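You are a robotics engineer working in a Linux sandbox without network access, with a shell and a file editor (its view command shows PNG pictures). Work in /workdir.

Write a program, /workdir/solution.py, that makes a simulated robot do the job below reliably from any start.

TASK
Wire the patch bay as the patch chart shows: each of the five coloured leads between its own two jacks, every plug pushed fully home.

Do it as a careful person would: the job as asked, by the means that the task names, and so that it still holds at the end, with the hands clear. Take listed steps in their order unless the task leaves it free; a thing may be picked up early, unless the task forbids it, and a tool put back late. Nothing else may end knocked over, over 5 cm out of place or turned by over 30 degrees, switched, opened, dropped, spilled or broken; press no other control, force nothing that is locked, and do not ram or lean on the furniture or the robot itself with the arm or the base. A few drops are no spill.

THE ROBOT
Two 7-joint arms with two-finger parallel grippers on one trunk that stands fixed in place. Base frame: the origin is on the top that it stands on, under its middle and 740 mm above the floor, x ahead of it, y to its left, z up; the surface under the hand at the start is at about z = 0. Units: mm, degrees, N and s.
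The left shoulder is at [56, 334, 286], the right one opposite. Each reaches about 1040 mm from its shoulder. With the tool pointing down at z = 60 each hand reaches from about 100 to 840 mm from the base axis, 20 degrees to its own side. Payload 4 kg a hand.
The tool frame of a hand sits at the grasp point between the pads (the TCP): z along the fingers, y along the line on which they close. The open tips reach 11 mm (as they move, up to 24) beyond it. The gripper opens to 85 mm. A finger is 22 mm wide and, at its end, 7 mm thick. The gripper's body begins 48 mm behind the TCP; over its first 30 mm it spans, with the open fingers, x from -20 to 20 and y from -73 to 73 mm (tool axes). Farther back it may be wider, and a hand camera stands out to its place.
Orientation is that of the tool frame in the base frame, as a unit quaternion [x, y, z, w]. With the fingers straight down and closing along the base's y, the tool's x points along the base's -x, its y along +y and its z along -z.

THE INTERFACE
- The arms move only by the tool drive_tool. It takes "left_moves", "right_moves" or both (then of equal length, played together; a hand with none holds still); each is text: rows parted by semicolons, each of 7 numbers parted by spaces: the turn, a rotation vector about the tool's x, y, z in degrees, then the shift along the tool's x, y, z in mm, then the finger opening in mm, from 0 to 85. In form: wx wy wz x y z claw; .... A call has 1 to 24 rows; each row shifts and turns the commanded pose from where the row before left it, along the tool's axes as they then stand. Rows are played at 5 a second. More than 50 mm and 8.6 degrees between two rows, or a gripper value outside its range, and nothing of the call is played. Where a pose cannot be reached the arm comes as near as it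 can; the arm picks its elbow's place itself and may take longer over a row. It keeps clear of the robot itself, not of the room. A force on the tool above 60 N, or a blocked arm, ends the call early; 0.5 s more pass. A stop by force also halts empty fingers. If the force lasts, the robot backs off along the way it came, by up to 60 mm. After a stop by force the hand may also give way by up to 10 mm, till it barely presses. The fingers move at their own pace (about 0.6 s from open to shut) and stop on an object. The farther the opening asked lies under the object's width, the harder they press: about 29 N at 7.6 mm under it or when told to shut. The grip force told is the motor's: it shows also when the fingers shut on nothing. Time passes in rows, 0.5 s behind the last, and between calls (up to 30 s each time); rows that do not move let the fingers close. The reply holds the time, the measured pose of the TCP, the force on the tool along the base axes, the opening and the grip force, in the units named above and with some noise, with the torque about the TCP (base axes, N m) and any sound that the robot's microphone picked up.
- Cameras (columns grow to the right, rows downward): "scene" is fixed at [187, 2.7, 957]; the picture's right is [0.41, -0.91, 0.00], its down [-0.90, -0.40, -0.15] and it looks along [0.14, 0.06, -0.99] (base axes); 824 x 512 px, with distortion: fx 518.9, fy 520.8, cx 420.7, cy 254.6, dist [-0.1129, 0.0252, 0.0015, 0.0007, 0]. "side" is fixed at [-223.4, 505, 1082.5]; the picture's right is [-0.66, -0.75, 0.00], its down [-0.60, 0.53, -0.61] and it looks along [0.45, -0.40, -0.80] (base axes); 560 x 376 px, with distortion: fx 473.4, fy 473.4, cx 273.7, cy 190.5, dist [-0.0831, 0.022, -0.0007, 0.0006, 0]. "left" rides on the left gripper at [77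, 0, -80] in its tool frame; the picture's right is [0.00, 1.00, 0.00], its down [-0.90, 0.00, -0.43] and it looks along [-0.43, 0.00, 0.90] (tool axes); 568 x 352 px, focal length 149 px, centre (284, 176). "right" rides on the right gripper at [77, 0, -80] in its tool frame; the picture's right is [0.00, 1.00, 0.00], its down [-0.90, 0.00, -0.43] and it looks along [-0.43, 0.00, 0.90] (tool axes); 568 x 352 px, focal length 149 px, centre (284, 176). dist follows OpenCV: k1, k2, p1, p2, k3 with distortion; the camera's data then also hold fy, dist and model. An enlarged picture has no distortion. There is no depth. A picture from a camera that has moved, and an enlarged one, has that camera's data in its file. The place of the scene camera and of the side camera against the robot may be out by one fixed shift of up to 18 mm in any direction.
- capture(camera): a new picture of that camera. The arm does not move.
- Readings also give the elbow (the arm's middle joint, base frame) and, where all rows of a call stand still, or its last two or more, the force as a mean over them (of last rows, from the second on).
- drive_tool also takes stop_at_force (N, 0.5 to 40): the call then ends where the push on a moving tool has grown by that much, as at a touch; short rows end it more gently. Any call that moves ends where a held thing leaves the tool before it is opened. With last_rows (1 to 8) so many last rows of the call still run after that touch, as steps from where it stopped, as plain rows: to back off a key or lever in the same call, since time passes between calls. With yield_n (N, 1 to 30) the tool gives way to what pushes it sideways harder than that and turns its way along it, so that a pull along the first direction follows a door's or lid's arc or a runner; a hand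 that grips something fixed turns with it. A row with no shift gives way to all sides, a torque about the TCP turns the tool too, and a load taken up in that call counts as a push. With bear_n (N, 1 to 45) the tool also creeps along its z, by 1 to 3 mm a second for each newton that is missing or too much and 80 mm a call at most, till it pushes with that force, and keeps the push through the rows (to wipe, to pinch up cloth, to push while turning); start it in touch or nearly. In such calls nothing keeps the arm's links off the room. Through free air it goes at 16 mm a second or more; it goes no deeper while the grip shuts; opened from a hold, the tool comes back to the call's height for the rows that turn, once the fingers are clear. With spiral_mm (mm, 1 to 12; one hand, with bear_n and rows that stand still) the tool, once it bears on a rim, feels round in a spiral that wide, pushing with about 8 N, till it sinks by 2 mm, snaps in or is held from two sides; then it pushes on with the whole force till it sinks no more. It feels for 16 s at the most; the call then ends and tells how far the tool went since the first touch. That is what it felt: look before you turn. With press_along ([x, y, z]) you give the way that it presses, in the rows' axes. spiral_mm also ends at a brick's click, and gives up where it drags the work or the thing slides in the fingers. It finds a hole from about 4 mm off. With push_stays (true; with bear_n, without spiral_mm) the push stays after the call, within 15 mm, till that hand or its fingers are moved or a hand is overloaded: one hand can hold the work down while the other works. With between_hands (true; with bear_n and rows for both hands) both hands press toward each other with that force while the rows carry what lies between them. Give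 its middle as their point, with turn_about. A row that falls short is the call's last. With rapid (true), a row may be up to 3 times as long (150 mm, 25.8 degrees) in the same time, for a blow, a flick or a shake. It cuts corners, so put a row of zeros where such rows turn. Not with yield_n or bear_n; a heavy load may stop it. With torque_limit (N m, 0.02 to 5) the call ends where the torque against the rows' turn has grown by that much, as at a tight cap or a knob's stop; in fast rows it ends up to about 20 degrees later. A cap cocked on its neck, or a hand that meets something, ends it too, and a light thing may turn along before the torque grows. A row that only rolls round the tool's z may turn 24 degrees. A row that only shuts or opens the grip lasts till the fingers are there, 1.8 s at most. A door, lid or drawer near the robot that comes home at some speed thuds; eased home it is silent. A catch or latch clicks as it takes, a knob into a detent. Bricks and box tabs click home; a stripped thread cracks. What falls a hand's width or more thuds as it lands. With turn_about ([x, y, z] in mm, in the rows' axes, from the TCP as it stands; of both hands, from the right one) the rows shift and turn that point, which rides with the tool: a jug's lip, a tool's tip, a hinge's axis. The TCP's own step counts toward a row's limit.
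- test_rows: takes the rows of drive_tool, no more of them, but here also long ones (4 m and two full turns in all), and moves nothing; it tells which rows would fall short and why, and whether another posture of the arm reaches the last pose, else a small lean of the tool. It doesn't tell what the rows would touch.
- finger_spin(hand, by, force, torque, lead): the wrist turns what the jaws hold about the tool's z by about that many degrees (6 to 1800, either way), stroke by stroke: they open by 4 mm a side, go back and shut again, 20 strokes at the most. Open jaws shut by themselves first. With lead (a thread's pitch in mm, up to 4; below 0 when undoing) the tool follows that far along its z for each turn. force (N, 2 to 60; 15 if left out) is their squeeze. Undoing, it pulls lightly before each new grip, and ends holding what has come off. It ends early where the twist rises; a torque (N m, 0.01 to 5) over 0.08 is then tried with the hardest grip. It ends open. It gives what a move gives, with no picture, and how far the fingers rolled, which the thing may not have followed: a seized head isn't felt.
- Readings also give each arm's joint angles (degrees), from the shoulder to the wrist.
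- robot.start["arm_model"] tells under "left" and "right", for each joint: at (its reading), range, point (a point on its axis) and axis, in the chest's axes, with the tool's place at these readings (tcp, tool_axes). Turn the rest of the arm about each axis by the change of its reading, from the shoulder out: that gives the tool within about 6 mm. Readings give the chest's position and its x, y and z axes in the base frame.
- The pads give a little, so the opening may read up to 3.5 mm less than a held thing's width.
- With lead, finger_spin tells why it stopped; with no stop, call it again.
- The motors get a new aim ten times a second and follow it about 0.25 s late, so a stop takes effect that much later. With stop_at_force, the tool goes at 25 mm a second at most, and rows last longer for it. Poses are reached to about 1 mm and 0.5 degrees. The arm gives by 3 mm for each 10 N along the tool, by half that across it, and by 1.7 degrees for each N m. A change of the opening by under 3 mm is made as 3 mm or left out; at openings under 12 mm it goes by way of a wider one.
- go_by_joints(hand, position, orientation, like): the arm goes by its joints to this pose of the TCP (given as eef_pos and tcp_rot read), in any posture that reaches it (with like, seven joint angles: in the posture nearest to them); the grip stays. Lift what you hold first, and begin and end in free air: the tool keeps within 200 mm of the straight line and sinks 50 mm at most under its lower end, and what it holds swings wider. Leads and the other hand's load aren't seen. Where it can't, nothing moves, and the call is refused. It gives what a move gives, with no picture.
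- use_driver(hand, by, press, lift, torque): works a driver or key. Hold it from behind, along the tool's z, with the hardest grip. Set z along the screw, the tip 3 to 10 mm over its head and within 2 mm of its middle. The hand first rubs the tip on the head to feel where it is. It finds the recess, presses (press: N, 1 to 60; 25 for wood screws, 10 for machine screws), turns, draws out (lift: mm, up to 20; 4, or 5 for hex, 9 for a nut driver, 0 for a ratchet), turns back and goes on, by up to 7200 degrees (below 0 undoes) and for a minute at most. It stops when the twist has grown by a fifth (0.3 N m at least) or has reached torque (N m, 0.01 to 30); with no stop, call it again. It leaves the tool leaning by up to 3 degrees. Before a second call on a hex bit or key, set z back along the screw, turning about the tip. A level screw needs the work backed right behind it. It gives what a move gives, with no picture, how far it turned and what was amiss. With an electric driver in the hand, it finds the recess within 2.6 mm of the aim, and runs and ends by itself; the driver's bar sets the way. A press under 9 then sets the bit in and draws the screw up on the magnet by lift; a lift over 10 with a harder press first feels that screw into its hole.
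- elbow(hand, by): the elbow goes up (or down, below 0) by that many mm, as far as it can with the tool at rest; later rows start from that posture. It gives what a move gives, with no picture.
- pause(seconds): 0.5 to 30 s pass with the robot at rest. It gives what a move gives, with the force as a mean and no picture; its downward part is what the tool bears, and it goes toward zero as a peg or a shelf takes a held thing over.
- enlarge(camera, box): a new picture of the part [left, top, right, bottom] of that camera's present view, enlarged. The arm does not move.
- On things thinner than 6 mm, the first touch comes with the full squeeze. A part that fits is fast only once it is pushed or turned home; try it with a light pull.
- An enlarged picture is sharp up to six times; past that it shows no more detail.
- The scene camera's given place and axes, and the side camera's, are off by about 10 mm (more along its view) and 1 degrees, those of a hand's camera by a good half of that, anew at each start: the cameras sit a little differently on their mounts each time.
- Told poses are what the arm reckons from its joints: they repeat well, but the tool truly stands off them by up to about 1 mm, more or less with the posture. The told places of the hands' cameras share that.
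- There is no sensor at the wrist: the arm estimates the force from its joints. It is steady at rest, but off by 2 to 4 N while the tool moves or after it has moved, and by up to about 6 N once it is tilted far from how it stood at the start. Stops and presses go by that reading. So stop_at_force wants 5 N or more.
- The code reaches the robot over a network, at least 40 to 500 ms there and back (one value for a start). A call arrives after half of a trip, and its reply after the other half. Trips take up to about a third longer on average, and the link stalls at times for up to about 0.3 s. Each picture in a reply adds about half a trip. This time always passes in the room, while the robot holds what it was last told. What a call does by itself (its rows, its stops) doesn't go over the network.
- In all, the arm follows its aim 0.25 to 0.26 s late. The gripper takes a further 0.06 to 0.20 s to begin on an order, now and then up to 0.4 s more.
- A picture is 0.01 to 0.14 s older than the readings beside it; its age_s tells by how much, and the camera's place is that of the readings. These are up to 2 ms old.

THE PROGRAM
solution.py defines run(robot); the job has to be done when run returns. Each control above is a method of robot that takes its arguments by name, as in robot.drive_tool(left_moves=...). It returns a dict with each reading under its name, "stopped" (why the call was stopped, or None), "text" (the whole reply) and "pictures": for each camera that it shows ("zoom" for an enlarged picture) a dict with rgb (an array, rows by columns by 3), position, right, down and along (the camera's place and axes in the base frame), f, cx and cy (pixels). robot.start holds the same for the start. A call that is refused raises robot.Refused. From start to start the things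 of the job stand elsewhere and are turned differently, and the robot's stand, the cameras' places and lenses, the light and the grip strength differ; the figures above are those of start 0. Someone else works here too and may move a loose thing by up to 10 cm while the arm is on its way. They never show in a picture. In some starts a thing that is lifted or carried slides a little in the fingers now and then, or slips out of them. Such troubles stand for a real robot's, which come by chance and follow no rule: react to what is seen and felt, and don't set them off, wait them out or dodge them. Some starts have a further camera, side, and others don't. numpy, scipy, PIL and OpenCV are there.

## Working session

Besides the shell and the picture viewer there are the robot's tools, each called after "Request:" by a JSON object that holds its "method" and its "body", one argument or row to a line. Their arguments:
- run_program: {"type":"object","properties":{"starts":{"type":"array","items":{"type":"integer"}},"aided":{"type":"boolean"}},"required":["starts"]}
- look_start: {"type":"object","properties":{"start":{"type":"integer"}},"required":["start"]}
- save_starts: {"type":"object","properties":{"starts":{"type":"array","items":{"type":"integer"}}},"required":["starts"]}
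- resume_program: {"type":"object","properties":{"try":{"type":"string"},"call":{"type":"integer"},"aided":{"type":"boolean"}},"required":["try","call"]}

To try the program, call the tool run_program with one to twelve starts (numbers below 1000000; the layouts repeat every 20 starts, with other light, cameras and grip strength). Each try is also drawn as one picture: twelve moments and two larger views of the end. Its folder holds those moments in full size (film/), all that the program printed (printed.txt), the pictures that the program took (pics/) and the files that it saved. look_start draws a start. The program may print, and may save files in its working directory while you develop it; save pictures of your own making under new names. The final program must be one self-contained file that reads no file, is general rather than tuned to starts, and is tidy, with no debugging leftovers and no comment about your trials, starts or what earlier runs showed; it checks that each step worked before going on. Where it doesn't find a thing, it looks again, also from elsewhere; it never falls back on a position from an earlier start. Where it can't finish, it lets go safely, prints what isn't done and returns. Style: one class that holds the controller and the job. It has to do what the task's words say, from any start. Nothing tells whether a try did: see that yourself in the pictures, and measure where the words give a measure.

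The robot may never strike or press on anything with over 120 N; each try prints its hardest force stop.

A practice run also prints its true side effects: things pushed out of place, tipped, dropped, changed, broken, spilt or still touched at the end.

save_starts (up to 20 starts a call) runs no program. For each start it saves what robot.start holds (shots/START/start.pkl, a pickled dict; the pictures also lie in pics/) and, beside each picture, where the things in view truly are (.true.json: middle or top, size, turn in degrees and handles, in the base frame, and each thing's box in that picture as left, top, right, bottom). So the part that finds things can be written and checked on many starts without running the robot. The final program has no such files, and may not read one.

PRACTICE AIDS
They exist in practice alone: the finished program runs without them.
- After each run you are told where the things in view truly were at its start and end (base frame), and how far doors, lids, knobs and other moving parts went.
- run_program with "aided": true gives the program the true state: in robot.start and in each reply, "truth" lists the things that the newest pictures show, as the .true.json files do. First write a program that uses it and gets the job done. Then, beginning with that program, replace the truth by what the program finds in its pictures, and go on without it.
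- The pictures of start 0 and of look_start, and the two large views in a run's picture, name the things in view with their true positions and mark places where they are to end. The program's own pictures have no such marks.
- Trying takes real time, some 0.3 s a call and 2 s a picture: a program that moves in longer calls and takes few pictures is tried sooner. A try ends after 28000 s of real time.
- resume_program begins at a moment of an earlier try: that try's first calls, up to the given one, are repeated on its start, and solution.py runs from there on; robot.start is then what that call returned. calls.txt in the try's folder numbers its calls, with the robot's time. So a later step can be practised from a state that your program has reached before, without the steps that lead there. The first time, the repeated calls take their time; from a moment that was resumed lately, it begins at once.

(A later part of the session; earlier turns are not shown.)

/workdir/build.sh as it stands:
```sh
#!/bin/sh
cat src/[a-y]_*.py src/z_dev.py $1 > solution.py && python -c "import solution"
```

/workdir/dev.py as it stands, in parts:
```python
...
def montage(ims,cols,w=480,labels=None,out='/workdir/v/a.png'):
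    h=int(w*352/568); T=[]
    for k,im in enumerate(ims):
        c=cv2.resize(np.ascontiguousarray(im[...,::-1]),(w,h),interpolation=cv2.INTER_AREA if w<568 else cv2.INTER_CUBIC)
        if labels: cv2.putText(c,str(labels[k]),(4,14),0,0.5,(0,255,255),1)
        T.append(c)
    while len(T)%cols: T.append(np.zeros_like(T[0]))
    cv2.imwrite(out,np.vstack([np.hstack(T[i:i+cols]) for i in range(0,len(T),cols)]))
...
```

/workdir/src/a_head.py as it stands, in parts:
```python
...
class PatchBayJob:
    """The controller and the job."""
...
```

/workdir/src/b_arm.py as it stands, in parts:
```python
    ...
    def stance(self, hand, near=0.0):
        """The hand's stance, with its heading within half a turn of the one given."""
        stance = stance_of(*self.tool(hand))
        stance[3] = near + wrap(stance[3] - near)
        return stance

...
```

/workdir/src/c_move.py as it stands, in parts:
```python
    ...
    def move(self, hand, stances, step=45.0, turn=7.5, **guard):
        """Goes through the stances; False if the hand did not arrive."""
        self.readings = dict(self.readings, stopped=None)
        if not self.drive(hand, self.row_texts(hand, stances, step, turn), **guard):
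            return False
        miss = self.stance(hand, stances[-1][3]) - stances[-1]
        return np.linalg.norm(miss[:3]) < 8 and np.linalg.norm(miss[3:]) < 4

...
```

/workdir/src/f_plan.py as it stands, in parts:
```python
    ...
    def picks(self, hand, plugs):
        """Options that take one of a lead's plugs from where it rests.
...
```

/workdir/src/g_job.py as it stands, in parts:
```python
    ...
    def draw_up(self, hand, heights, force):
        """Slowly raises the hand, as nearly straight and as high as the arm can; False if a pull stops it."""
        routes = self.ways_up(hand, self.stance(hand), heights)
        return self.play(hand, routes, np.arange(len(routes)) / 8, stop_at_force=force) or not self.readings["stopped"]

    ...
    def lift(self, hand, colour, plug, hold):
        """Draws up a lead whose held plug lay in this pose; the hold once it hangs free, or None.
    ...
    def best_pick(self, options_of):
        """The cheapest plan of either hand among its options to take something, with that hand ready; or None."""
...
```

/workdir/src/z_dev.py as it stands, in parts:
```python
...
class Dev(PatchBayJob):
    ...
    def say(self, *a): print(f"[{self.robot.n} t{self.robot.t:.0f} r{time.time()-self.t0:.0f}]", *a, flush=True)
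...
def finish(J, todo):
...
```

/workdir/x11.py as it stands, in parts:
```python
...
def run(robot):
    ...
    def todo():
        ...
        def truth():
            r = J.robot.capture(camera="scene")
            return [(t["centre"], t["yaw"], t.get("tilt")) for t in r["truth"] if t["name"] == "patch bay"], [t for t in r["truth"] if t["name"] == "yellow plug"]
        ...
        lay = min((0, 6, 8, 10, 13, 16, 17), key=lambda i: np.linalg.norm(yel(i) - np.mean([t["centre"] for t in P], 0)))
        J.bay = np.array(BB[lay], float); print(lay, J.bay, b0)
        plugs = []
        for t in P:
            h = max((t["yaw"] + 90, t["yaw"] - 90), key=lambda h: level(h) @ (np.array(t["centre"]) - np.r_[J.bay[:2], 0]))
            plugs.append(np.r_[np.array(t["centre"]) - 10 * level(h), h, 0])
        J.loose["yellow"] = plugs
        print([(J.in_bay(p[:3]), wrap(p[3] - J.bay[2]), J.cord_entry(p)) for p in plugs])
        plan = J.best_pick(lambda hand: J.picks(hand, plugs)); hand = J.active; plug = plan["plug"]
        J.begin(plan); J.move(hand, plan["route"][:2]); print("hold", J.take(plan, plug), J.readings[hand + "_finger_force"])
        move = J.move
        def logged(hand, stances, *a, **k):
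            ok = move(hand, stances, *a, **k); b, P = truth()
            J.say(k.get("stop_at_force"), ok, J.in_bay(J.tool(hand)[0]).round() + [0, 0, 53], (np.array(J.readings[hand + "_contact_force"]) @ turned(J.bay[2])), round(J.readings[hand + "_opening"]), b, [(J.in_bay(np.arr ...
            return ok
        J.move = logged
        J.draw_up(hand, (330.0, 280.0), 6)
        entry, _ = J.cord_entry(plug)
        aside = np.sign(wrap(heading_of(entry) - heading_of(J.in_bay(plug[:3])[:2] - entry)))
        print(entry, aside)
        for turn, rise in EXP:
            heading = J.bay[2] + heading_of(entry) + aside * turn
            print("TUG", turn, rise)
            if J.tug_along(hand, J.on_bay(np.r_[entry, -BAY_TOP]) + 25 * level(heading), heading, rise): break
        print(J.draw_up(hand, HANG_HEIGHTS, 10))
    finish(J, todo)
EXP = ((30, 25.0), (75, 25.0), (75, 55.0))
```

```bash
cd /workdir && head -16 runs/048_start110/printed.txt | cut -c1-200; head -22 runs/048_start108/printed.txt | cut -c1-200; python - <<'E'
from dev import *
import glob
fs=sorted(glob.glob('runs/048_start110/pics/*scene.png')); print(len(fs))
ims=[np.array(Image.open(f).convert('RGB'))[130:400,400:824] for f in fs[1:25:2]]
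montage(ims,4,480)
E
```

```text
10 [312.  38. -86.] []
[(array([ 100.7, -157.4,  -46. ]), np.float64(-91.0), (array([102.4, -64.4]), np.True_)), (array([ 140.8, -158.2,  -46. ]), np.float64(-91.0), (array([137. , -65.2]), np.False_))]
[5 t28 r36]  pick right cost 1.8 angle 55.0 roll 0.0 head -91 swing
hold [-0.   0.  23.9 55.   0. ] 27.6
[13 t44 r58] 6 False [ 141. -144.  130.] [ 2.2  0.8 -4.3] 14 [([312.0, 38.0, 27.0], -86.0, 0)] [[101.0, -167.0, 7.0], [142.0, -167.0, 113.0]]
[137.  -65.2] 1.0
TUG 30 25.0
[15 t53 r74] 6 False [278. -66.  74.] [0.7 4.5 2.1] 14 [([312.0, 38.0, 27.0], -86.0, 0)] [[101.0, -167.0, 7.0], [302.0, -69.0, 56.0]]
[17 t58 r83] 6 False [351. -56. 102.] [-1.5  5.   0.2] 14 [([312.0, 38.0, 27.0], -86.0, 0)] [[98.0, -167.0, 7.0], [374.0, -59.0, 84.0]]
[19 t60 r89] 16 True [371. -53. 113.] [-12.4   4.8  -3.9] 14 [([314.0, 31.0, 27.0], -84.0, 0)] [[90.0, -159.0, 7.0], [394.0, -57.0, 96.0]]
[21 t62 r94] None True [338. -57.  95.] [-0.   4.2  1.5] 14 [([314.0, 31.0, 27.0], -84.0, 0)] [[91.0, -159.0, 7.0], [361.0, -61.0, 78.0]]
[23 t65 r102] 6 False [369. -52. 107.] [-4.2  5.4  0.1] 14 [([314.0, 31.0, 27.0], -84.0, 0)] [[90.0, -159.0, 7.0], [391.0, -55.0, 90.0]]
[25 t68 r110] 16 True [392. -49. 118.] [-11.4   4.9  -3.4] 14 [([315.0, 13.0, 27.0], -82.0, 0)] [[83.0, -143.0, 7.0], [414.0, -52.0, 101.0]]
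[27 t70 r117] None True [357. -54.  99.] [-0.3  3.5  2.5] 14 [([315.0, 13.0, 27.0], -82.0, 0)] [[83.0, -143.0, 7.0], [379.0, -58.0, 83.0]]
[29 t73 r125] 6 False [390. -48. 113.] [-3.6  4.6  0.9] 14 [([315.0, 13.0, 27.0], -82.0, 0)] [[83.0, -143.0, 7.0], [411.0, -51.0, 96.0]]
[31 t76 r132] 16 True [412. -45. 124.] [-11.5   3.9  -3.1] 14 [([316.0, -4.0, 27.0], -79.0, 0)] [[83.0, -125.0, 7.0], [435.0, -48.0, 107.0]]
8 [ 376.2  244.2 -139.2] []
[(array([ 140.7, -149.1,  -46. ]), np.float64(-61.75), (array([ 96.6, -67. ]), np.True_)), (array([ 176.3, -130.8,  -46. ]), np.float64(-62.75), (array([136. , -52.6]), np.True_))]
[5 t24 r29]  pick right cost 1.4 angle 55.0 roll 0.0 head -63 
hold [-0.   0.  23.9 55.   0. ] 30.0
[12 t35 r43] 6 False [ 170. -118.   56.] [-1.1  1.5 -0.4] 14 [([381.0, 247.0, 27.0], -140.0, 0)] [[145.0, -158.0, 7.0], [181.0, -138.0, 36.0]]
[136.  -52.6] 1.0
TUG 30 25.0
[14 t40 r54] 6 False [236. -41.  40.] [-1.1 -2.   1.1] 14 [([381.0, 247.0, 27.0], -140.0, 0)] [[145.0, -158.0, 7.0], [259.0, -40.0, 21.0]]
[16 t43 r58] 6 False [254. -38.  47.] [-2.4 -1.1  2. ] 14 [([381.0, 247.0, 27.0], -140.0, 0)] [[145.0, -158.0, 7.0], [277.0, -37.0, 28.0]]
[18 t45 r63] 16 True [277. -34.  59.] [-7.2  0.  -2.1] 14 [([381.0, 247.0, 27.0], -140.0, 0)] [[145.0, -158.0, 7.0], [301.0, -32.0, 40.0]]
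[20 t47 r67] None True [241. -41.  41.] [-0.1 -2.1  1.4] 14 [([381.0, 247.0, 27.0], -140.0, 0)] [[145.0, -158.0, 7.0], [263.0, -39.0, 21.0]]
[22 t50 r74] 6 False [276. -33.  56.] [-2.3  1.7  2.2] 14 [([381.0, 247.0, 27.0], -139.0, 0)] [[145.0, -158.0, 7.0], [299.0, -32.0, 37.0]]
[24 t52 r79] 16 True [300. -31.  69.] [-7.6 -1.5 -0.9] 14 [([381.0, 247.0, 27.0], -139.0, 0)] [[145.0, -158.0, 7.0], [324.0, -29.0, 50.0]]
[26 t54 r84] None True [263. -37.  50.] [ 2.5 -1.6  1.5] 14 [([381.0, 247.0, 27.0], -139.0, 0)] [[145.0, -158.0, 7.0], [286.0, -35.0, 31.0]]
[28 t57 r90] 6 False [298. -30.  67.] [-1.1 -1.7  0.3] 14 [([381.0, 247.0, 27.0], -139.0, 0)] [[145.0, -158.0, 7.0], [321.0, -28.0, 47.0]]
[30 t59 r95] 16 True [322. -26.  79.] [-5.9 -1.4 -0.8] 14 [([381.0, 247.0, 27.0], -139.0, 0)] [[145.0, -159.0, 7.0], [345.0, -24.0, 59.0]]
[32 t61 r100] None True [284. -33.  60.] [ 0.1 -2.2 -0.1] 14 [([381.0, 247.0, 27.0], -139.0, 0)] [[145.0, -158.0, 7.0], [308.0, -30.0, 41.0]]
[34 t64 r107] 6 False [324. -26.  79.] [-2.8 -0.8  0.1] 14 [([381.0, 247.0, 27.0], -139.0, 0)] [[145.0, -159.0, 7.0], [347.0, -22.0, 59.0]]
[36 t66 r114] 16 True [348. -22.  90.] [-8.1 -1.6 -2.2] 14 [([381.0, 247.0, 27.0], -139.0, 0)] [[143.0, -159.0, 7.0], [370.0, -19.0, 71.0]]
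[38 t68 r119] None True [311. -28.  72.] [ 0.8 -1.5  1.9] 14 [([381.0, 247.0, 27.0], -139.0, 0)] [[144.0, -158.0, 7.0], [335.0, -25.0, 53.0]]
[40 t71 r126] 6 False [346. -21.  89.] [-0.8 -1.7  0.6] 14 [([381.0, 247.0, 27.0], -139.0, 0)] [[143.0, -158.0, 7.0], [370.0, -19.0, 70.0]]
[42 t73 r132] 16 True [367. -17. 101.] [-13.3  -1.1  -4.5] 14 [([378.0, 237.0, 27.0], -136.0, 0)] [[108.0, -156.0, 7.0], [389.0, -14.0, 83.0]]
24
```

View /workdir/v/a.png

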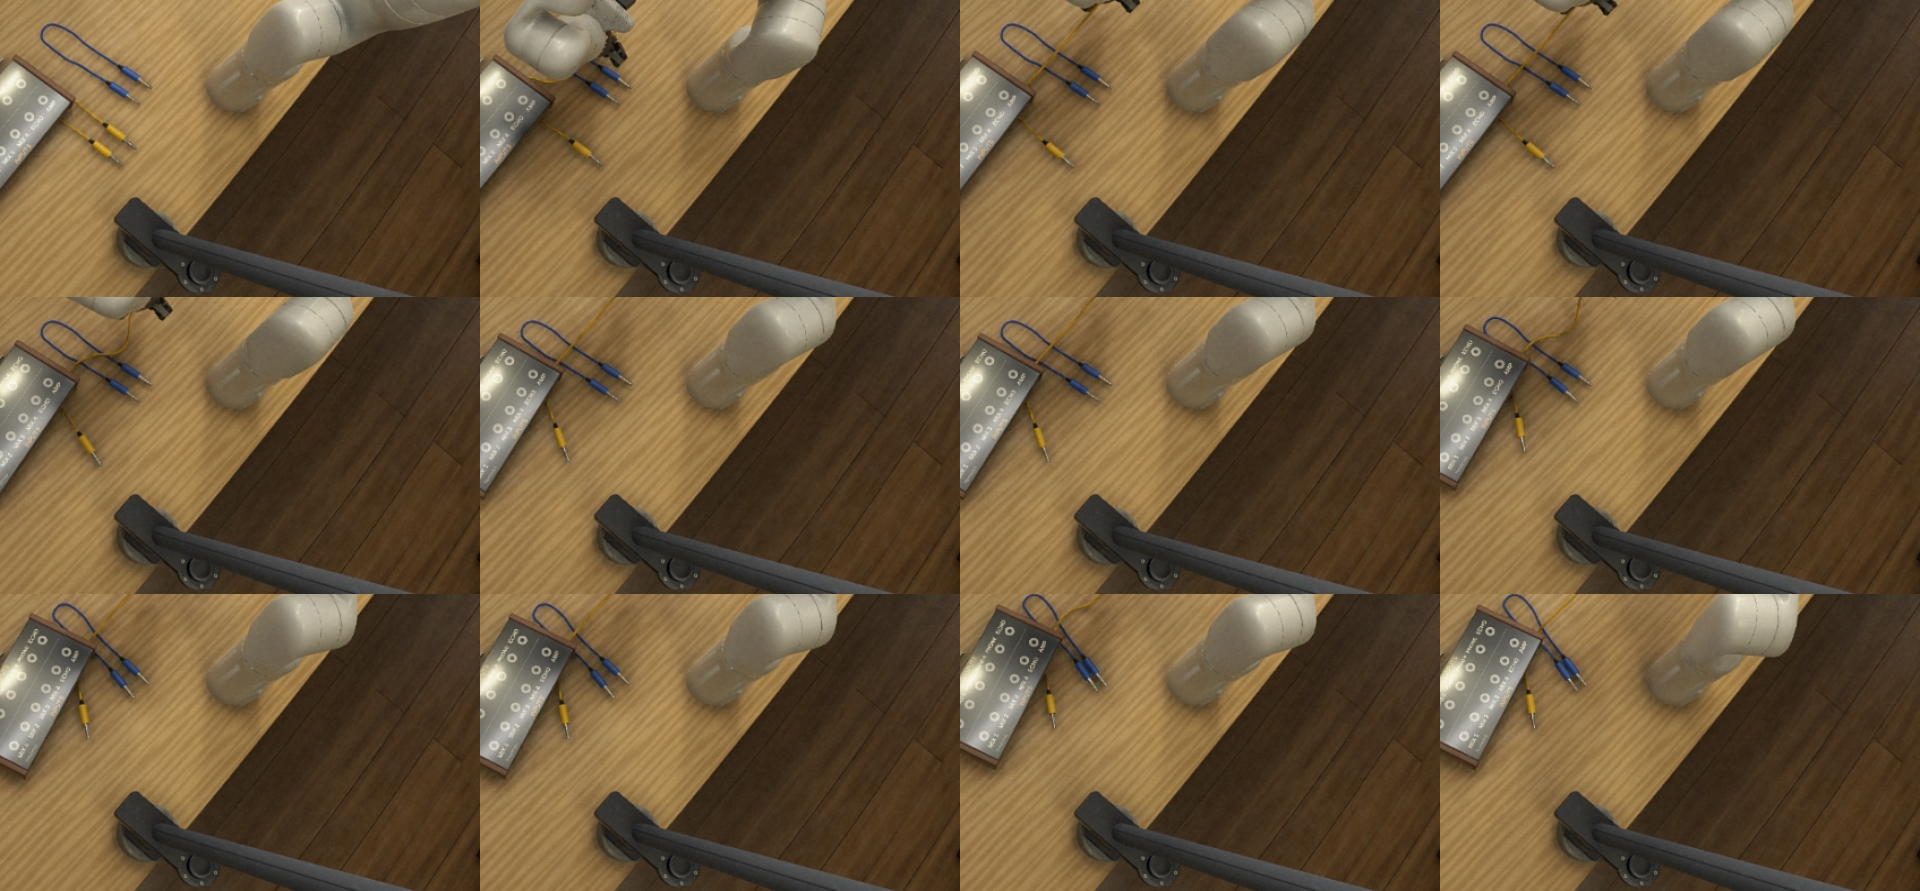

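```bash
cd /workdir && sed -i 's/^EXP = .*/EXP = ((85, 45.0), (60, 65.0), (0, 75.0))/' x11.py && ./build.sh x11.py
```

```text
(no output)
```

Request:
{"method": "run_program", "body": {
  "starts": [110,108],
  "aided": true
}}

```text
start 110: the program ran to its end; ended at 89 s after 33 calls; force stops 0; side effects: none; picture: runs/049_start110/film.png
truly, at the start (base frame, mm): red patch lead middle [408.0, 343.0, 3.0]; red plug middle [287.0, 359.0, 7.0], turned -88.0 degrees; red plug middle [288.0, 319.0, 7.0], turned -88.0 degrees; yellow patch lead middle [273.0, -88.0, 3.0]; yellow plug middle [152.0, -74.0, 7.0], turned -87.0 degrees; yellow plug middle [154.0, -114.0, 7.0], turned -87.0 degrees; blue patch lead middle [324.0, -189.0, 3.0]; blue plug middle [203.0, -182.0, 7.0], turned -84.0 degrees; blue plug middle [207.0, -222.0, 7.0], turned -84.0 degrees; green patch lead middle [431.0, 74.0, 3.0]; green plug middle [411.0, -47.0, 7.0], turned 0.0 degrees; green plug middle [451.0, -47.0, 7.0], turned 0.0 degrees; white patch lead middle [427.0, 240.0, 3.0]; white plug middle [324.0, 264.0, 7.0], turned -94.0 degrees; white plug middle [320.0, 224.0, 7.0], turned -94.0 degrees; patch chart middle [573.0, 102.0, 133.0], turned -90.0 degrees
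truly, at the end (base frame, mm): red patch lead middle [408.0, 343.0, 3.0]; red plug middle [287.0, 359.0, 7.0], turned -88.0 degrees; red plug middle [288.0, 319.0, 7.0], turned -88.0 degrees; yellow patch lead middle [341.0, -146.0, 7.0]; yellow plug middle [171.0, -66.0, 7.0], turned -91.0 degrees; yellow plug middle [413.0, -320.0, 7.0], turned -18.0 degrees; blue patch lead middle [324.0, -189.0, 3.0]; blue plug middle [203.0, -182.0, 7.0], turned -84.0 degrees; blue plug middle [207.0, -222.0, 7.0], turned -84.0 degrees; green patch lead middle [431.0, 74.0, 3.0]; green plug middle [411.0, -47.0, 7.0], turned 0.0 degrees; green plug middle [451.0, -47.0, 7.0], turned 0.0 degrees; white patch lead middle [427.0, 240.0, 3.0]; white plug middle [324.0, 264.0, 7.0], turned -94.0 degrees; white plug middle [320.0, 224.0, 7.0], turned -94.0 degrees
10 [312.  38. -86.] []
[(array([ 100.7, -157.4,  -46. ]), np.float64(-91.0), (array([102.4, -64.4]), np.True_)), (array([ 140.8, -158.2,  -46. ]), np.float64(-91.0), (array([137. , -65.2]), np.False_))]
[5 t26 r32]  pick right cost 1.8 angle 55.0 roll 0.0 head -91 swing
hold [-0.   0.  23.9 55.   0. ] 27.6
[13 t44 r55] 6 False [ 141. -144.  183.] [ 2.2  0.9 -4.7] 14 [([312.0, 38.0, 27.0], -86.0, 0)] [[99.0, -167.0, 7.0], [141.0, -166.0, 168.0]]
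[137.  -65.2] 1.0
TUG 85 45.0
[15 t54 r74] 6 False [213.  52. 152.] [1.5 3.7 0.9] 14 [([312.0, 38.0, 27.0], -86.0, 0)] [[93.0, -167.0, 7.0], [233.0, 42.0, 137.0]]
[17 t58 r82] 6 False [229.  83. 177.] [-0.5  1.5 -1.2] 14 [([312.0, 38.0, 27.0], -86.0, 0)] [[94.0, -167.0, 7.0], [245.0, 75.0, 158.0]]
[19 t60 r90] 16 True [240.  99. 197.] [-2.5 -0.4 -6. ] 14 [([322.0, 35.0, 27.0], -82.0, 0)] [[91.0, -149.0, 7.0], [255.0, 92.0, 178.0]]
[21 t63 r95] None True [224.  74. 167.] [0.7 2.4 1.1] 14 [([322.0, 35.0, 27.0], -82.0, 0)] [[87.0, -148.0, 7.0], [239.0, 66.0, 148.0]]
[23 t66 r102] 6 False [237.  99. 188.] [-1.7  1.1 -2.9] 14 [([322.0, 35.0, 27.0], -82.0, 0)] [[90.0, -149.0, 7.0], [248.0, 93.0, 165.0]]
[25 t68 r107] 16 False [248. 116. 208.] [-0.3  1.  -0.2] 0 [([322.0, 35.0, 27.0], -82.0, 0)] [[94.0, -148.0, 7.0], [364.0, 76.0, 7.0]]
[27 t70 r109] None True [232.  89. 177.] [-0.4  1.2  0.8] 0 [([322.0, 35.0, 27.0], -82.0, 0)] [[94.0, -148.0, 7.0], [364.0, 76.0, 7.0]]
TUG 60 65.0
[29 t75 r114] 6 True [241.   6. 215.] [0.8 1.5 0.6] 0 [([322.0, 35.0, 27.0], -82.0, 0)] [[94.0, -148.0, 7.0], [364.0, 76.0, 7.0]]
TUG 0 75.0
[31 t80 r120] 6 True [ 216. -103.  236.] [-1.   1.4 -0.7] 0 [([322.0, 35.0, 27.0], -82.0, 0)] [[94.0, -148.0, 7.0], [364.0, 76.0, 7.0]]
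[33 t89 r128] 10 True [ 217. -103.  419.] [-2.6  1.4 -0.5] 0 [] [[94.0, -148.0, 7.0], [364.0, 76.0, 7.0]]
True
[33 t89 r128] END seated 0 places 0

start 108: the program ran to its end; ended at 111 s after 72 calls; force stops 0; side effects: pb yellow lead b is still touched; picture: runs/049_start108/film.png
truly, at the start (base frame, mm): red patch lead middle [511.0, 418.0, 3.0]; red plug middle [462.0, 529.0, 7.0], turned -146.0 degrees; red plug middle [428.0, 507.0, 7.0], turned -146.0 degrees; yellow patch lead middle [268.0, 207.0, 3.0]; yellow plug middle [163.0, 269.0, 7.0], turned -111.0 degrees; yellow plug middle [148.0, 232.0, 7.0], turned -112.0 degrees; blue patch lead middle [191.0, 16.0, 3.0]; blue plug middle [138.0, 125.0, 7.0], turned -145.0 degrees; blue plug middle [106.0, 102.0, 7.0], turned -145.0 degrees; green patch lead middle [481.0, 166.0, 3.0]; green plug middle [382.0, 95.0, 7.0], turned -45.0 degrees; green plug middle [410.0, 67.0, 7.0], turned -45.0 degrees; white patch lead middle [418.0, 394.0, 4.0]; white plug middle [322.0, 430.0, 7.0], turned -126.0 degrees; white plug middle [299.0, 398.0, 7.0], turned -126.0 degrees; patch chart middle [527.0, -20.0, 133.0], turned -131.0 degrees
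truly, at the end (base frame, mm): red patch lead middle [511.0, 418.0, 3.0]; red plug middle [462.0, 529.0, 7.0], turned -146.0 degrees; red plug middle [428.0, 507.0, 7.0], turned -146.0 degrees; yellow patch lead middle [331.0, 21.0, 99.0]; yellow plug middle [294.0, 159.0, 12.0], turned -110.0 degrees; yellow plug middle [296.0, -94.0, 259.0], turned -49.0 degrees; blue patch lead middle [191.0, 16.0, 3.0]; blue plug middle [138.0, 125.0, 7.0], turned -145.0 degrees; blue plug middle [106.0, 102.0, 7.0], turned -145.0 degrees; green patch lead middle [502.0, 158.0, 3.0]; green plug middle [442.0, 59.0, 7.0], turned -21.0 degrees; green plug middle [451.0, 46.0, 8.0], turned -37.0 degrees; white patch lead middle [418.0, 394.0, 4.0]; white plug middle [322.0, 430.0, 7.0], turned -126.0 degrees; white plug middle [299.0, 398.0, 7.0], turned -126.0 degrees; patch chart middle [530.0, -21.0, 133.0], turned -131.0 degrees
e [214. 105. 149.] [-2.  -2.3 -1.7] 14 [] [[144.0, -158.0, 7.0], [236.0, 105.0, 134.0]]
[30 t63 r113] 16 True [223. 122. 169.] [-4.4 -5.4 -5.9] 14 [] [[106.0, -161.0, 7.0], [245.0, 123.0, 154.0]]
[32 t65 r118] None True [209.  95. 139.] [ 0.  -2.1  2.3] 14 [] [[109.0, -160.0, 7.0], [231.0, 96.0, 124.0]]
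[34 t68 r124] 6 False [222. 120. 167.] [-3.  -2.1 -2.9] 14 [] [[104.0, -161.0, 7.0], [244.0, 120.0, 151.0]]
[36 t70 r130] 16 True [231. 138. 187.] [-3.3 -6.  -5.5] 14 [] [[72.0, -139.0, 7.0], [253.0, 139.0, 171.0]]
[38 t72 r135] None True [217. 111. 157.] [0.  0.6 1.1] 14 [] [[76.0, -140.0, 7.0], [239.0, 111.0, 142.0]]
[40 t75 r142] 6 False [230. 136. 184.] [-3.3 -2.2 -0.8] 14 [] [[72.0, -139.0, 7.0], [251.0, 136.0, 169.0]]
[42 t77 r148] 16 True [238. 154. 204.] [-3.1 -4.3 -6.5] 14 [] [[82.0, -107.0, 7.0], [260.0, 154.0, 189.0]]
[44 t79 r152] None True [225. 127. 173.] [-1.1 -1.7  1.9] 14 [] [[86.0, -108.0, 7.0], [247.0, 127.0, 158.0]]
[46 t81 r158] 6 False [235. 150. 199.] [-2.2 -2.5 -0.2] 14 [] [[83.0, -108.0, 7.0], [257.0, 150.0, 183.0]]
[48 t84 r165] 16 True [243. 167. 218.] [-5.7 -5.7 -6. ] 14 [] [[95.0, -82.0, 7.0], [264.0, 167.0, 203.0]]
[50 t86 r170] None True [230. 140. 188.] [-1.1  0.6  2.5] 14 [] [[97.0, -82.0, 7.0], [252.0, 141.0, 173.0]]
[52 t88 r177] 6 False [242. 163. 214.] [-1.3 -1.2 -1. ] 14 [] [[95.0, -82.0, 7.0], [264.0, 164.0, 199.0]]
[54 t90 r183] 16 True [251. 182. 233.] [-4.1 -5.2 -8. ] 14 [] [[104.0, -48.0, 7.0], [272.0, 182.0, 219.0]]
[56 t92 r189] None True [236. 154. 204.] [ 0.9 -0.2  1. ] 14 [] [[103.0, -48.0, 7.0], [258.0, 154.0, 189.0]]
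[58 t95 r195] 6 False [250. 179. 230.] [-1.9 -2.8 -3.5] 14 [] [[103.0, -48.0, 7.0], [271.0, 179.0, 216.0]]
[60 t97 r202] 16 True [258. 196. 250.] [-3.9 -5.2 -8.5] 14 [] [[104.0, -16.0, 10.0], [279.0, 197.0, 236.0]]
[62 t99 r207] None True [245. 169. 221.] [-0.8  0.2  1.7] 14 [] [[103.0, -16.0, 10.0], [266.0, 169.0, 207.0]]
[64 t102 r213] 6 False [256. 194. 248.] [-1.1 -1.6 -3.1] 14 [] [[104.0, -16.0, 10.0], [277.0, 194.0, 234.0]]
[66 t104 r220] 16 True [265. 211. 268.] [-4.9 -5.  -8.6] 14 [] [[112.0, 8.0, 12.0], [286.0, 212.0, 254.0]]
[68 t106 r225] None True [252. 184. 238.] [-0.3 -1.2  1.5] 14 [] [[111.0, 8.0, 13.0], [273.0, 185.0, 225.0]]
[70 t108 r231] 6 True [263. 205. 262.] [-2.3 -1.9  0.7] 14 [] [[110.0, 8.0, 13.0], [284.0, 205.0, 248.0]]
[72 t110 r235] 10 False [261. 204. 273.] [-1.7 -2.6 -4. ] 14 [] [[118.0, 11.0, 12.0], [282.0, 204.0, 259.0]]
False
[72 t110 r235] END seated 0 places 0
```

```bash
cd /workdir && cat runs/049_start110/printed.txt | cut -c1-170; cat runs/049_start108/printed.txt | cut -c1-170
```

```text
10 [312.  38. -86.] []
[(array([ 100.7, -157.4,  -46. ]), np.float64(-91.0), (array([102.4, -64.4]), np.True_)), (array([ 140.8, -158.2,  -46. ]), np.float64(-91.0), (array([137. , -65.2]), np.
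[5 t26 r32]  pick right cost 1.8 angle 55.0 roll 0.0 head -91 swing
hold [-0.   0.  23.9 55.   0. ] 27.6
[13 t44 r55] 6 False [ 141. -144.  183.] [ 2.2  0.9 -4.7] 14 [([312.0, 38.0, 27.0], -86.0, 0)] [[99.0, -167.0, 7.0], [141.0, -166.0, 168.0]]
[137.  -65.2] 1.0
TUG 85 45.0
[15 t54 r74] 6 False [213.  52. 152.] [1.5 3.7 0.9] 14 [([312.0, 38.0, 27.0], -86.0, 0)] [[93.0, -167.0, 7.0], [233.0, 42.0, 137.0]]
[17 t58 r82] 6 False [229.  83. 177.] [-0.5  1.5 -1.2] 14 [([312.0, 38.0, 27.0], -86.0, 0)] [[94.0, -167.0, 7.0], [245.0, 75.0, 158.0]]
[19 t60 r90] 16 True [240.  99. 197.] [-2.5 -0.4 -6. ] 14 [([322.0, 35.0, 27.0], -82.0, 0)] [[91.0, -149.0, 7.0], [255.0, 92.0, 178.0]]
[21 t63 r95] None True [224.  74. 167.] [0.7 2.4 1.1] 14 [([322.0, 35.0, 27.0], -82.0, 0)] [[87.0, -148.0, 7.0], [239.0, 66.0, 148.0]]
[23 t66 r102] 6 False [237.  99. 188.] [-1.7  1.1 -2.9] 14 [([322.0, 35.0, 27.0], -82.0, 0)] [[90.0, -149.0, 7.0], [248.0, 93.0, 165.0]]
[25 t68 r107] 16 False [248. 116. 208.] [-0.3  1.  -0.2] 0 [([322.0, 35.0, 27.0], -82.0, 0)] [[94.0, -148.0, 7.0], [364.0, 76.0, 7.0]]
[27 t70 r109] None True [232.  89. 177.] [-0.4  1.2  0.8] 0 [([322.0, 35.0, 27.0], -82.0, 0)] [[94.0, -148.0, 7.0], [364.0, 76.0, 7.0]]
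TUG 60 65.0
[29 t75 r114] 6 True [241.   6. 215.] [0.8 1.5 0.6] 0 [([322.0, 35.0, 27.0], -82.0, 0)] [[94.0, -148.0, 7.0], [364.0, 76.0, 7.0]]
TUG 0 75.0
[31 t80 r120] 6 True [ 216. -103.  236.] [-1.   1.4 -0.7] 0 [([322.0, 35.0, 27.0], -82.0, 0)] [[94.0, -148.0, 7.0], [364.0, 76.0, 7.0]]
[33 t89 r128] 10 True [ 217. -103.  419.] [-2.6  1.4 -0.5] 0 [] [[94.0, -148.0, 7.0], [364.0, 76.0, 7.0]]
True
[33 t89 r128] END seated 0 places 0
8 [ 376.2  244.2 -139.2] []
[(array([ 140.7, -149.1,  -46. ]), np.float64(-61.75), (array([ 96.6, -67. ]), np.True_)), (array([ 176.3, -130.8,  -46. ]), np.float64(-62.75), (array([136. , -52.6]), n
[5 t24 r29]  pick right cost 1.4 angle 55.0 roll 0.0 head -63 
hold [-0.   0.  23.9 55.   0. ] 30.1
[12 t36 r44] 6 False [ 170. -118.   65.] [-1.9  1.5 -1.7] 14 [([381.0, 247.0, 27.0], -140.0, 0)] [[145.0, -158.0, 7.0], [181.0, -138.0, 46.0]]
[136.  -52.6] 1.0
TUG 85 45.0
[14 t43 r61] 6 True [182.  40.  79.] [-0.9 -1.6 -0.9] 14 [([381.0, 247.0, 27.0], -140.0, 0)] [[145.0, -158.0, 7.0], [204.0, 39.0, 60.0]]
[16 t47 r68] 6 False [199.  73. 115.] [-2.2 -2.5 -1.4] 14 [([381.0, 247.0, 27.0], -140.0, 0)] [[145.0, -158.0, 7.0], [222.0, 73.0, 99.0]]
[18 t49 r75] 16 True [207.  92. 134.] [-4.1 -5.2 -5.7] 14 [] [[145.0, -158.0, 7.0], [229.0, 92.0, 119.0]]
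[20 t51 r81] None True [194.  64. 105.] [-0.6 -1.   1.1] 14 [([381.0, 247.0, 27.0], -140.0, 0)] [[145.0, -159.0, 7.0], [216.0, 64.0, 89.0]]
[22 t54 r88] 6 False [205.  89. 131.] [-2.  -2.2 -1.4] 14 [([381.0, 247.0, 27.0], -140.0, 0)] [[145.0, -158.0, 7.0], [228.0, 89.0, 116.0]]
[24 t56 r95] 16 True [215. 107. 151.] [-3.6 -5.1 -7.2] 14 [] [[143.0, -157.0, 7.0], [238.0, 107.0, 136.0]]
[26 t58 r101] None True [201.  79. 121.] [ 0.9 -0.4  2.2] 14 [([381.0, 247.0, 27.0], -140.0, 0)] [[145.0, -157.0, 7.0], [223.0, 80.0, 106.0]]
[28 t60 r107] 6 False [214. 105. 149.] [-2.  -2.3 -1.7] 14 [] [[144.0, -158.0, 7.0], [236.0, 105.0, 134.0]]
[30 t63 r113] 16 True [223. 122. 169.] [-4.4 -5.4 -5.9] 14 [] [[106.0, -161.0, 7.0], [245.0, 123.0, 154.0]]
[32 t65 r118] None True [209.  95. 139.] [ 0.  -2.1  2.3] 14 [] [[109.0, -160.0, 7.0], [231.0, 96.0, 124.0]]
[34 t68 r124] 6 False [222. 120. 167.] [-3.  -2.1 -2.9] 14 [] [[104.0, -161.0, 7.0], [244.0, 120.0, 151.0]]
[36 t70 r130] 16 True [231. 138. 187.] [-3.3 -6.  -5.5] 14 [] [[72.0, -139.0, 7.0], [253.0, 139.0, 171.0]]
[38 t72 r135] None True [217. 111. 157.] [0.  0.6 1.1] 14 [] [[76.0, -140.0, 7.0], [239.0, 111.0, 142.0]]
[40 t75 r142] 6 False [230. 136. 184.] [-3.3 -2.2 -0.8] 14 [] [[72.0, -139.0, 7.0], [251.0, 136.0, 169.0]]
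[42 t77 r148] 16 True [238. 154. 204.] [-3.1 -4.3 -6.5] 14 [] [[82.0, -107.0, 7.0], [260.0, 154.0, 189.0]]
[44 t79 r152] None True [225. 127. 173.] [-1.1 -1.7  1.9] 14 [] [[86.0, -108.0, 7.0], [247.0, 127.0, 158.0]]
[46 t81 r158] 6 False [235. 150. 199.] [-2.2 -2.5 -0.2] 14 [] [[83.0, -108.0, 7.0], [257.0, 150.0, 183.0]]
[48 t84 r165] 16 True [243. 167. 218.] [-5.7 -5.7 -6. ] 14 [] [[95.0, -82.0, 7.0], [264.0, 167.0, 203.0]]
[50 t86 r170] None True [230. 140. 188.] [-1.1  0.6  2.5] 14 [] [[97.0, -82.0, 7.0], [252.0, 141.0, 173.0]]
[52 t88 r177] 6 False [242. 163. 214.] [-1.3 -1.2 -1. ] 14 [] [[95.0, -82.0, 7.0], [264.0, 164.0, 199.0]]
[54 t90 r183] 16 True [251. 182. 233.] [-4.1 -5.2 -8. ] 14 [] [[104.0, -48.0, 7.0], [272.0, 182.0, 219.0]]
[56 t92 r189] None True [236. 154. 204.] [ 0.9 -0.2  1. ] 14 [] [[103.0, -48.0, 7.0], [258.0, 154.0, 189.0]]
[58 t95 r195] 6 False [250. 179. 230.] [-1.9 -2.8 -3.5] 14 [] [[103.0, -48.0, 7.0], [271.0, 179.0, 216.0]]
[60 t97 r202] 16 True [258. 196. 250.] [-3.9 -5.2 -8.5] 14 [] [[104.0, -16.0, 10.0], [279.0, 197.0, 236.0]]
[62 t99 r207] None True [245. 169. 221.] [-0.8  0.2  1.7] 14 [] [[103.0, -16.0, 10.0], [266.0, 169.0, 207.0]]
[64 t102 r213] 6 False [256. 194. 248.] [-1.1 -1.6 -3.1] 14 [] [[104.0, -16.0, 10.0], [277.0, 194.0, 234.0]]
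[66 t104 r220] 16 True [265. 211. 268.] [-4.9 -5.  -8.6] 14 [] [[112.0, 8.0, 12.0], [286.0, 212.0, 254.0]]
[68 t106 r225] None True [252. 184. 238.] [-0.3 -1.2  1.5] 14 [] [[111.0, 8.0, 13.0], [273.0, 185.0, 225.0]]
[70 t108 r231] 6 True [263. 205. 262.] [-2.3 -1.9  0.7] 14 [] [[110.0, 8.0, 13.0], [284.0, 205.0, 248.0]]
[72 t110 r235] 10 False [261. 204. 273.] [-1.7 -2.6 -4. ] 14 [] [[118.0, 11.0, 12.0], [282.0, 204.0, 259.0]]
False
[72 t110 r235] END seated 0 places 0
```

```bash
cd /workdir && python - <<'E'
s=open('x11.py').read()
s=s.replace('plan = J.best_pick(lambda hand: J.picks(hand, plugs))','plan = J.best_pick(lambda hand: [p for p in J.picks(hand, plugs) if p["grasp"]["hold"][3] == 90])')
a=s.index('        J.draw_up(hand, (330.0'); b=s.index('    finish(J, todo)')
s=s[:a]+'        print("LIFT", PatchBayJob.lift(J, hand, "yellow", plug, plan["grasp"]["hold"]))\n'+s[b:]
s=s.replace('''J.say(k.get("stop_at_force"), ok,''','''k.get("stop_at_force") == 16 and J.say(ok, round(J.stance(hand)[5]),''').replace("ok = move(hand, stances, *a, **k); b, P = truth()","ok = move(hand, stances, *a, **k); b, P = truth() if k.get('stop_at_force') == 16 else (0, 0)")
open('x12.py','w').write(s)
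E
./build.sh x12.py
```

```text
(no output)
```

Request:
{"method": "run_program", "body": {
  "starts": [110,108],
  "aided": true
}}

```text
start 110: the program ran to its end; ended at 123 s after 51 calls; force stops 0; side effects: pb yellow lead b is still touched; picture: runs/050_start110/film.png
truly, at the start (base frame, mm): red patch lead middle [408.0, 343.0, 3.0]; red plug middle [287.0, 359.0, 7.0], turned -88.0 degrees; red plug middle [288.0, 319.0, 7.0], turned -88.0 degrees; yellow patch lead middle [273.0, -88.0, 3.0]; yellow plug middle [152.0, -74.0, 7.0], turned -87.0 degrees; yellow plug middle [154.0, -114.0, 7.0], turned -87.0 degrees; blue patch lead middle [324.0, -189.0, 3.0]; blue plug middle [203.0, -182.0, 7.0], turned -84.0 degrees; blue plug middle [207.0, -222.0, 7.0], turned -84.0 degrees; green patch lead middle [431.0, 74.0, 3.0]; green plug middle [411.0, -47.0, 7.0], turned 0.0 degrees; green plug middle [451.0, -47.0, 7.0], turned 0.0 degrees; white patch lead middle [427.0, 240.0, 3.0]; white plug middle [324.0, 264.0, 7.0], turned -94.0 degrees; white plug middle [320.0, 224.0, 7.0], turned -94.0 degrees; patch chart middle [573.0, 102.0, 133.0], turned -90.0 degrees
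truly, at the end (base frame, mm): red patch lead middle [408.0, 343.0, 3.0]; red plug middle [287.0, 359.0, 7.0], turned -88.0 degrees; red plug middle [288.0, 319.0, 7.0], turned -88.0 degrees; yellow patch lead middle [242.0, -153.0, 274.0]; yellow plug middle [212.0, -159.0, 91.0], turned -162.0 degrees; yellow plug middle [250.0, -166.0, 472.0], turned -57.0 degrees; blue patch lead middle [324.0, -189.0, 3.0]; blue plug middle [203.0, -185.0, 7.0], turned -81.0 degrees; blue plug middle [207.0, -222.0, 7.0], turned -84.0 degrees; green patch lead middle [433.0, 73.0, 3.0]; green plug middle [434.0, -46.0, 7.0], turned 11.0 degrees; green plug middle [451.0, -47.0, 7.0], turned 0.0 degrees; white patch lead middle [427.0, 240.0, 3.0]; white plug middle [324.0, 264.0, 7.0], turned -94.0 degrees; white plug middle [320.0, 224.0, 7.0], turned -94.0 degrees
10 [312.  38. -86.] []
[(array([ 100.7, -157.4,  -46. ]), np.float64(-91.0), (array([102.4, -64.4]), np.True_)), (array([ 140.8, -158.2,  -46. ]), np.float64(-91.0), (array([137. , -65.2]), np.False_))]
[5 t26 r33]  pick right cost 9.0 angle 90.0 roll 0.0 head -91 swing
hold [ 7.  0. 20. 90.  0.] 27.4
[18 t59 r92] True 0 [279. -41. 208.] [-4.6  1.2 -5.5] 14 [([313.0, 37.0, 27.0], -86.0, 0)] [[90.0, -163.0, 7.0], [279.0, -56.0, 196.0]]
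[22 t66 r110] True 0 [293. -40. 231.] [-7.8  2.1 -9.2] 14 [([322.0, 34.0, 27.0], -82.0, 0)] [[70.0, -131.0, 7.0], [292.0, -48.0, 224.0]]
[26 t73 r125] True 0 [304. -37. 250.] [-7.2  2.8 -7.7] 14 [([327.0, 32.0, 27.0], -79.0, 0)] [[56.0, -89.0, 12.0], [304.0, -45.0, 243.0]]
[30 t80 r141] True 0 [315. -35. 269.] [ -7.5   2.3 -11.1] 14 [([327.0, 32.0, 27.0], -79.0, 0)] [[74.0, -75.0, 13.0], [315.0, -42.0, 262.0]]
[34 t87 r155] True 0 [324. -33. 286.] [ -8.8   3.1 -12. ] 14 [([331.0, 32.0, 36.0], -77.0, 5)] [[65.0, -57.0, 8.0], [324.0, -41.0, 278.0]]
[38 t93 r169] True 0 [326. -33. 287.] [ -8.8   2.1 -11.6] 14 [([330.0, 27.0, 30.0], -78.0, 2)] [[93.0, -65.0, 11.0], [325.0, -41.0, 279.0]]
[42 t99 r181] True 0 [331. -32. 296.] [ -7.7   1.5 -10. ] 14 [([329.0, 24.0, 31.0], -78.0, 2)] [[107.0, -65.0, 7.0], [331.0, -38.0, 288.0]]
[47 t112 r204] True 0 [193. -70. 358.] [-1.1  2.   0.1] 14 [([311.0, 27.0, 27.0], -87.0, 0)] [[123.0, -110.0, 14.0], [197.0, -75.0, 350.0]]
[50 t122 r221]   WORK FREE True (array([137. , -65.2]), np.False_) calls 38 [194.5 -70.7 426.3]

    return self.track_bay(self.photograph(hand, self.on_bay(JACKS), 130.0), least=0.18)
           ~~~~~~~~~~~~~~^^^^^^^^^^^^^^^^^^^^^^^^^^^^^^^^^^^^^^^^^^^^^^^^^^^^^^^^^^^^^^
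  File "solution.py", line 2295, in track_bay
    old = self.bay.copy(); r = super().track_bay(picture, *a, **k)
                               ~~~~~~~~~~~~~~~~~^^^^^^^^^^^^^^^^^^
  File "solution.py", line 931, in track_bay
    near, quality = self.best_match(picture, 9, 5, 1.0)
                    ~~~~~~~~~~~~~~~^^^^^^^^^^^^^^^^^^^^
  File "solution.py", line 2259, in best_match
    r = super().best_match(*a); self.last_quality = [*getattr(self, "last_quality", [0])[-1:], r[1]]; return r
  File "solution.py", line 916, in best_match
    phases = np.arange(self.print_map.shape[1]) % round(JACK_PITCH / MAP_STEP)
                       ^^^^^^^^^^^^^^^^^^^^
AttributeError: 'NoneType' object has no attribute 'shape'

[51 t122 r223] END seated 0 places 0

start 108: the program ran to its end; ended at 19 s after 4 calls; force stops 0; side effects: none; picture: runs/050_start108/film.png
truly, at the start (base frame, mm): red patch lead middle [511.0, 418.0, 3.0]; red plug middle [462.0, 529.0, 7.0], turned -146.0 degrees; red plug middle [428.0, 507.0, 7.0], turned -146.0 degrees; yellow patch lead middle [268.0, 207.0, 3.0]; yellow plug middle [163.0, 269.0, 7.0], turned -111.0 degrees; yellow plug middle [148.0, 232.0, 7.0], turned -112.0 degrees; blue patch lead middle [191.0, 16.0, 3.0]; blue plug middle [138.0, 125.0, 7.0], turned -145.0 degrees; blue plug middle [106.0, 102.0, 7.0], turned -145.0 degrees; green patch lead middle [481.0, 166.0, 3.0]; green plug middle [382.0, 95.0, 7.0], turned -45.0 degrees; green plug middle [410.0, 67.0, 7.0], turned -45.0 degrees; white patch lead middle [418.0, 394.0, 4.0]; white plug middle [322.0, 430.0, 7.0], turned -126.0 degrees; white plug middle [299.0, 398.0, 7.0], turned -126.0 degrees; patch chart middle [527.0, -20.0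, 133.0], turned -131.0 degrees
truly, at the end (base frame, mm): red patch lead middle [511.0, 418.0, 3.0]; red plug middle [462.0, 529.0, 7.0], turned -146.0 degrees; red plug middle [428.0, 507.0, 7.0], turned -146.0 degrees; yellow patch lead middle [268.0, 207.0, 3.0]; yellow plug middle [163.0, 269.0, 7.0], turned -111.0 degrees; yellow plug middle [148.0, 232.0, 7.0], turned -112.0 degrees; blue patch lead middle [191.0, 16.0, 3.0]; blue plug middle [138.0, 125.0, 7.0], turned -145.0 degrees; blue plug middle [106.0, 102.0, 7.0], turned -145.0 degrees; green patch lead middle [481.0, 166.0, 3.0]; green plug middle [382.0, 95.0, 7.0], turned -45.0 degrees; green plug middle [410.0, 67.0, 7.0], turned -45.0 degrees; white patch lead middle [418.0, 394.0, 4.0]; white plug middle [322.0, 430.0, 7.0], turned -126.0 degrees; white plug middle [299.0, 398.0, 7.0], turned -126.0 degrees; patch chart middle [527.0, -20.0, 133.0], turned -131.0 degrees
8 [ 376.2  244.2 -139.2] []
[(array([ 140.7, -149.1,  -46. ]), np.float64(-61.75), (array([ 96.6, -67. ]), np.True_)), (array([ 176.3, -130.8,  -46. ]), np.float64(-62.75), (array([136. , -52.6]), np.True_))]
[4 t19 r26]  NO PICK [array([ 172.3,  265.4,    7. , -201. ,    0. ]), array([ 157.3,  228.3,    7. , -202. ,    0. ])]
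Traceback (most recent call last):
  File "solution.py", line 2372, in finish
    todo()
    ~~~~^^
  File "solution.py", line 2406, in todo
    plan = J.best_pick(lambda hand: [p for p in J.picks(hand, plugs) if p["grasp"]["hold"][3] == 90]); hand = J.active; plug = plan["plug"]
                                                                                                                               ~~~~^^^^^^^^
TypeError: 'NoneType' object is not subscriptable

[4 t19 r26] END seated 0 places 0
```

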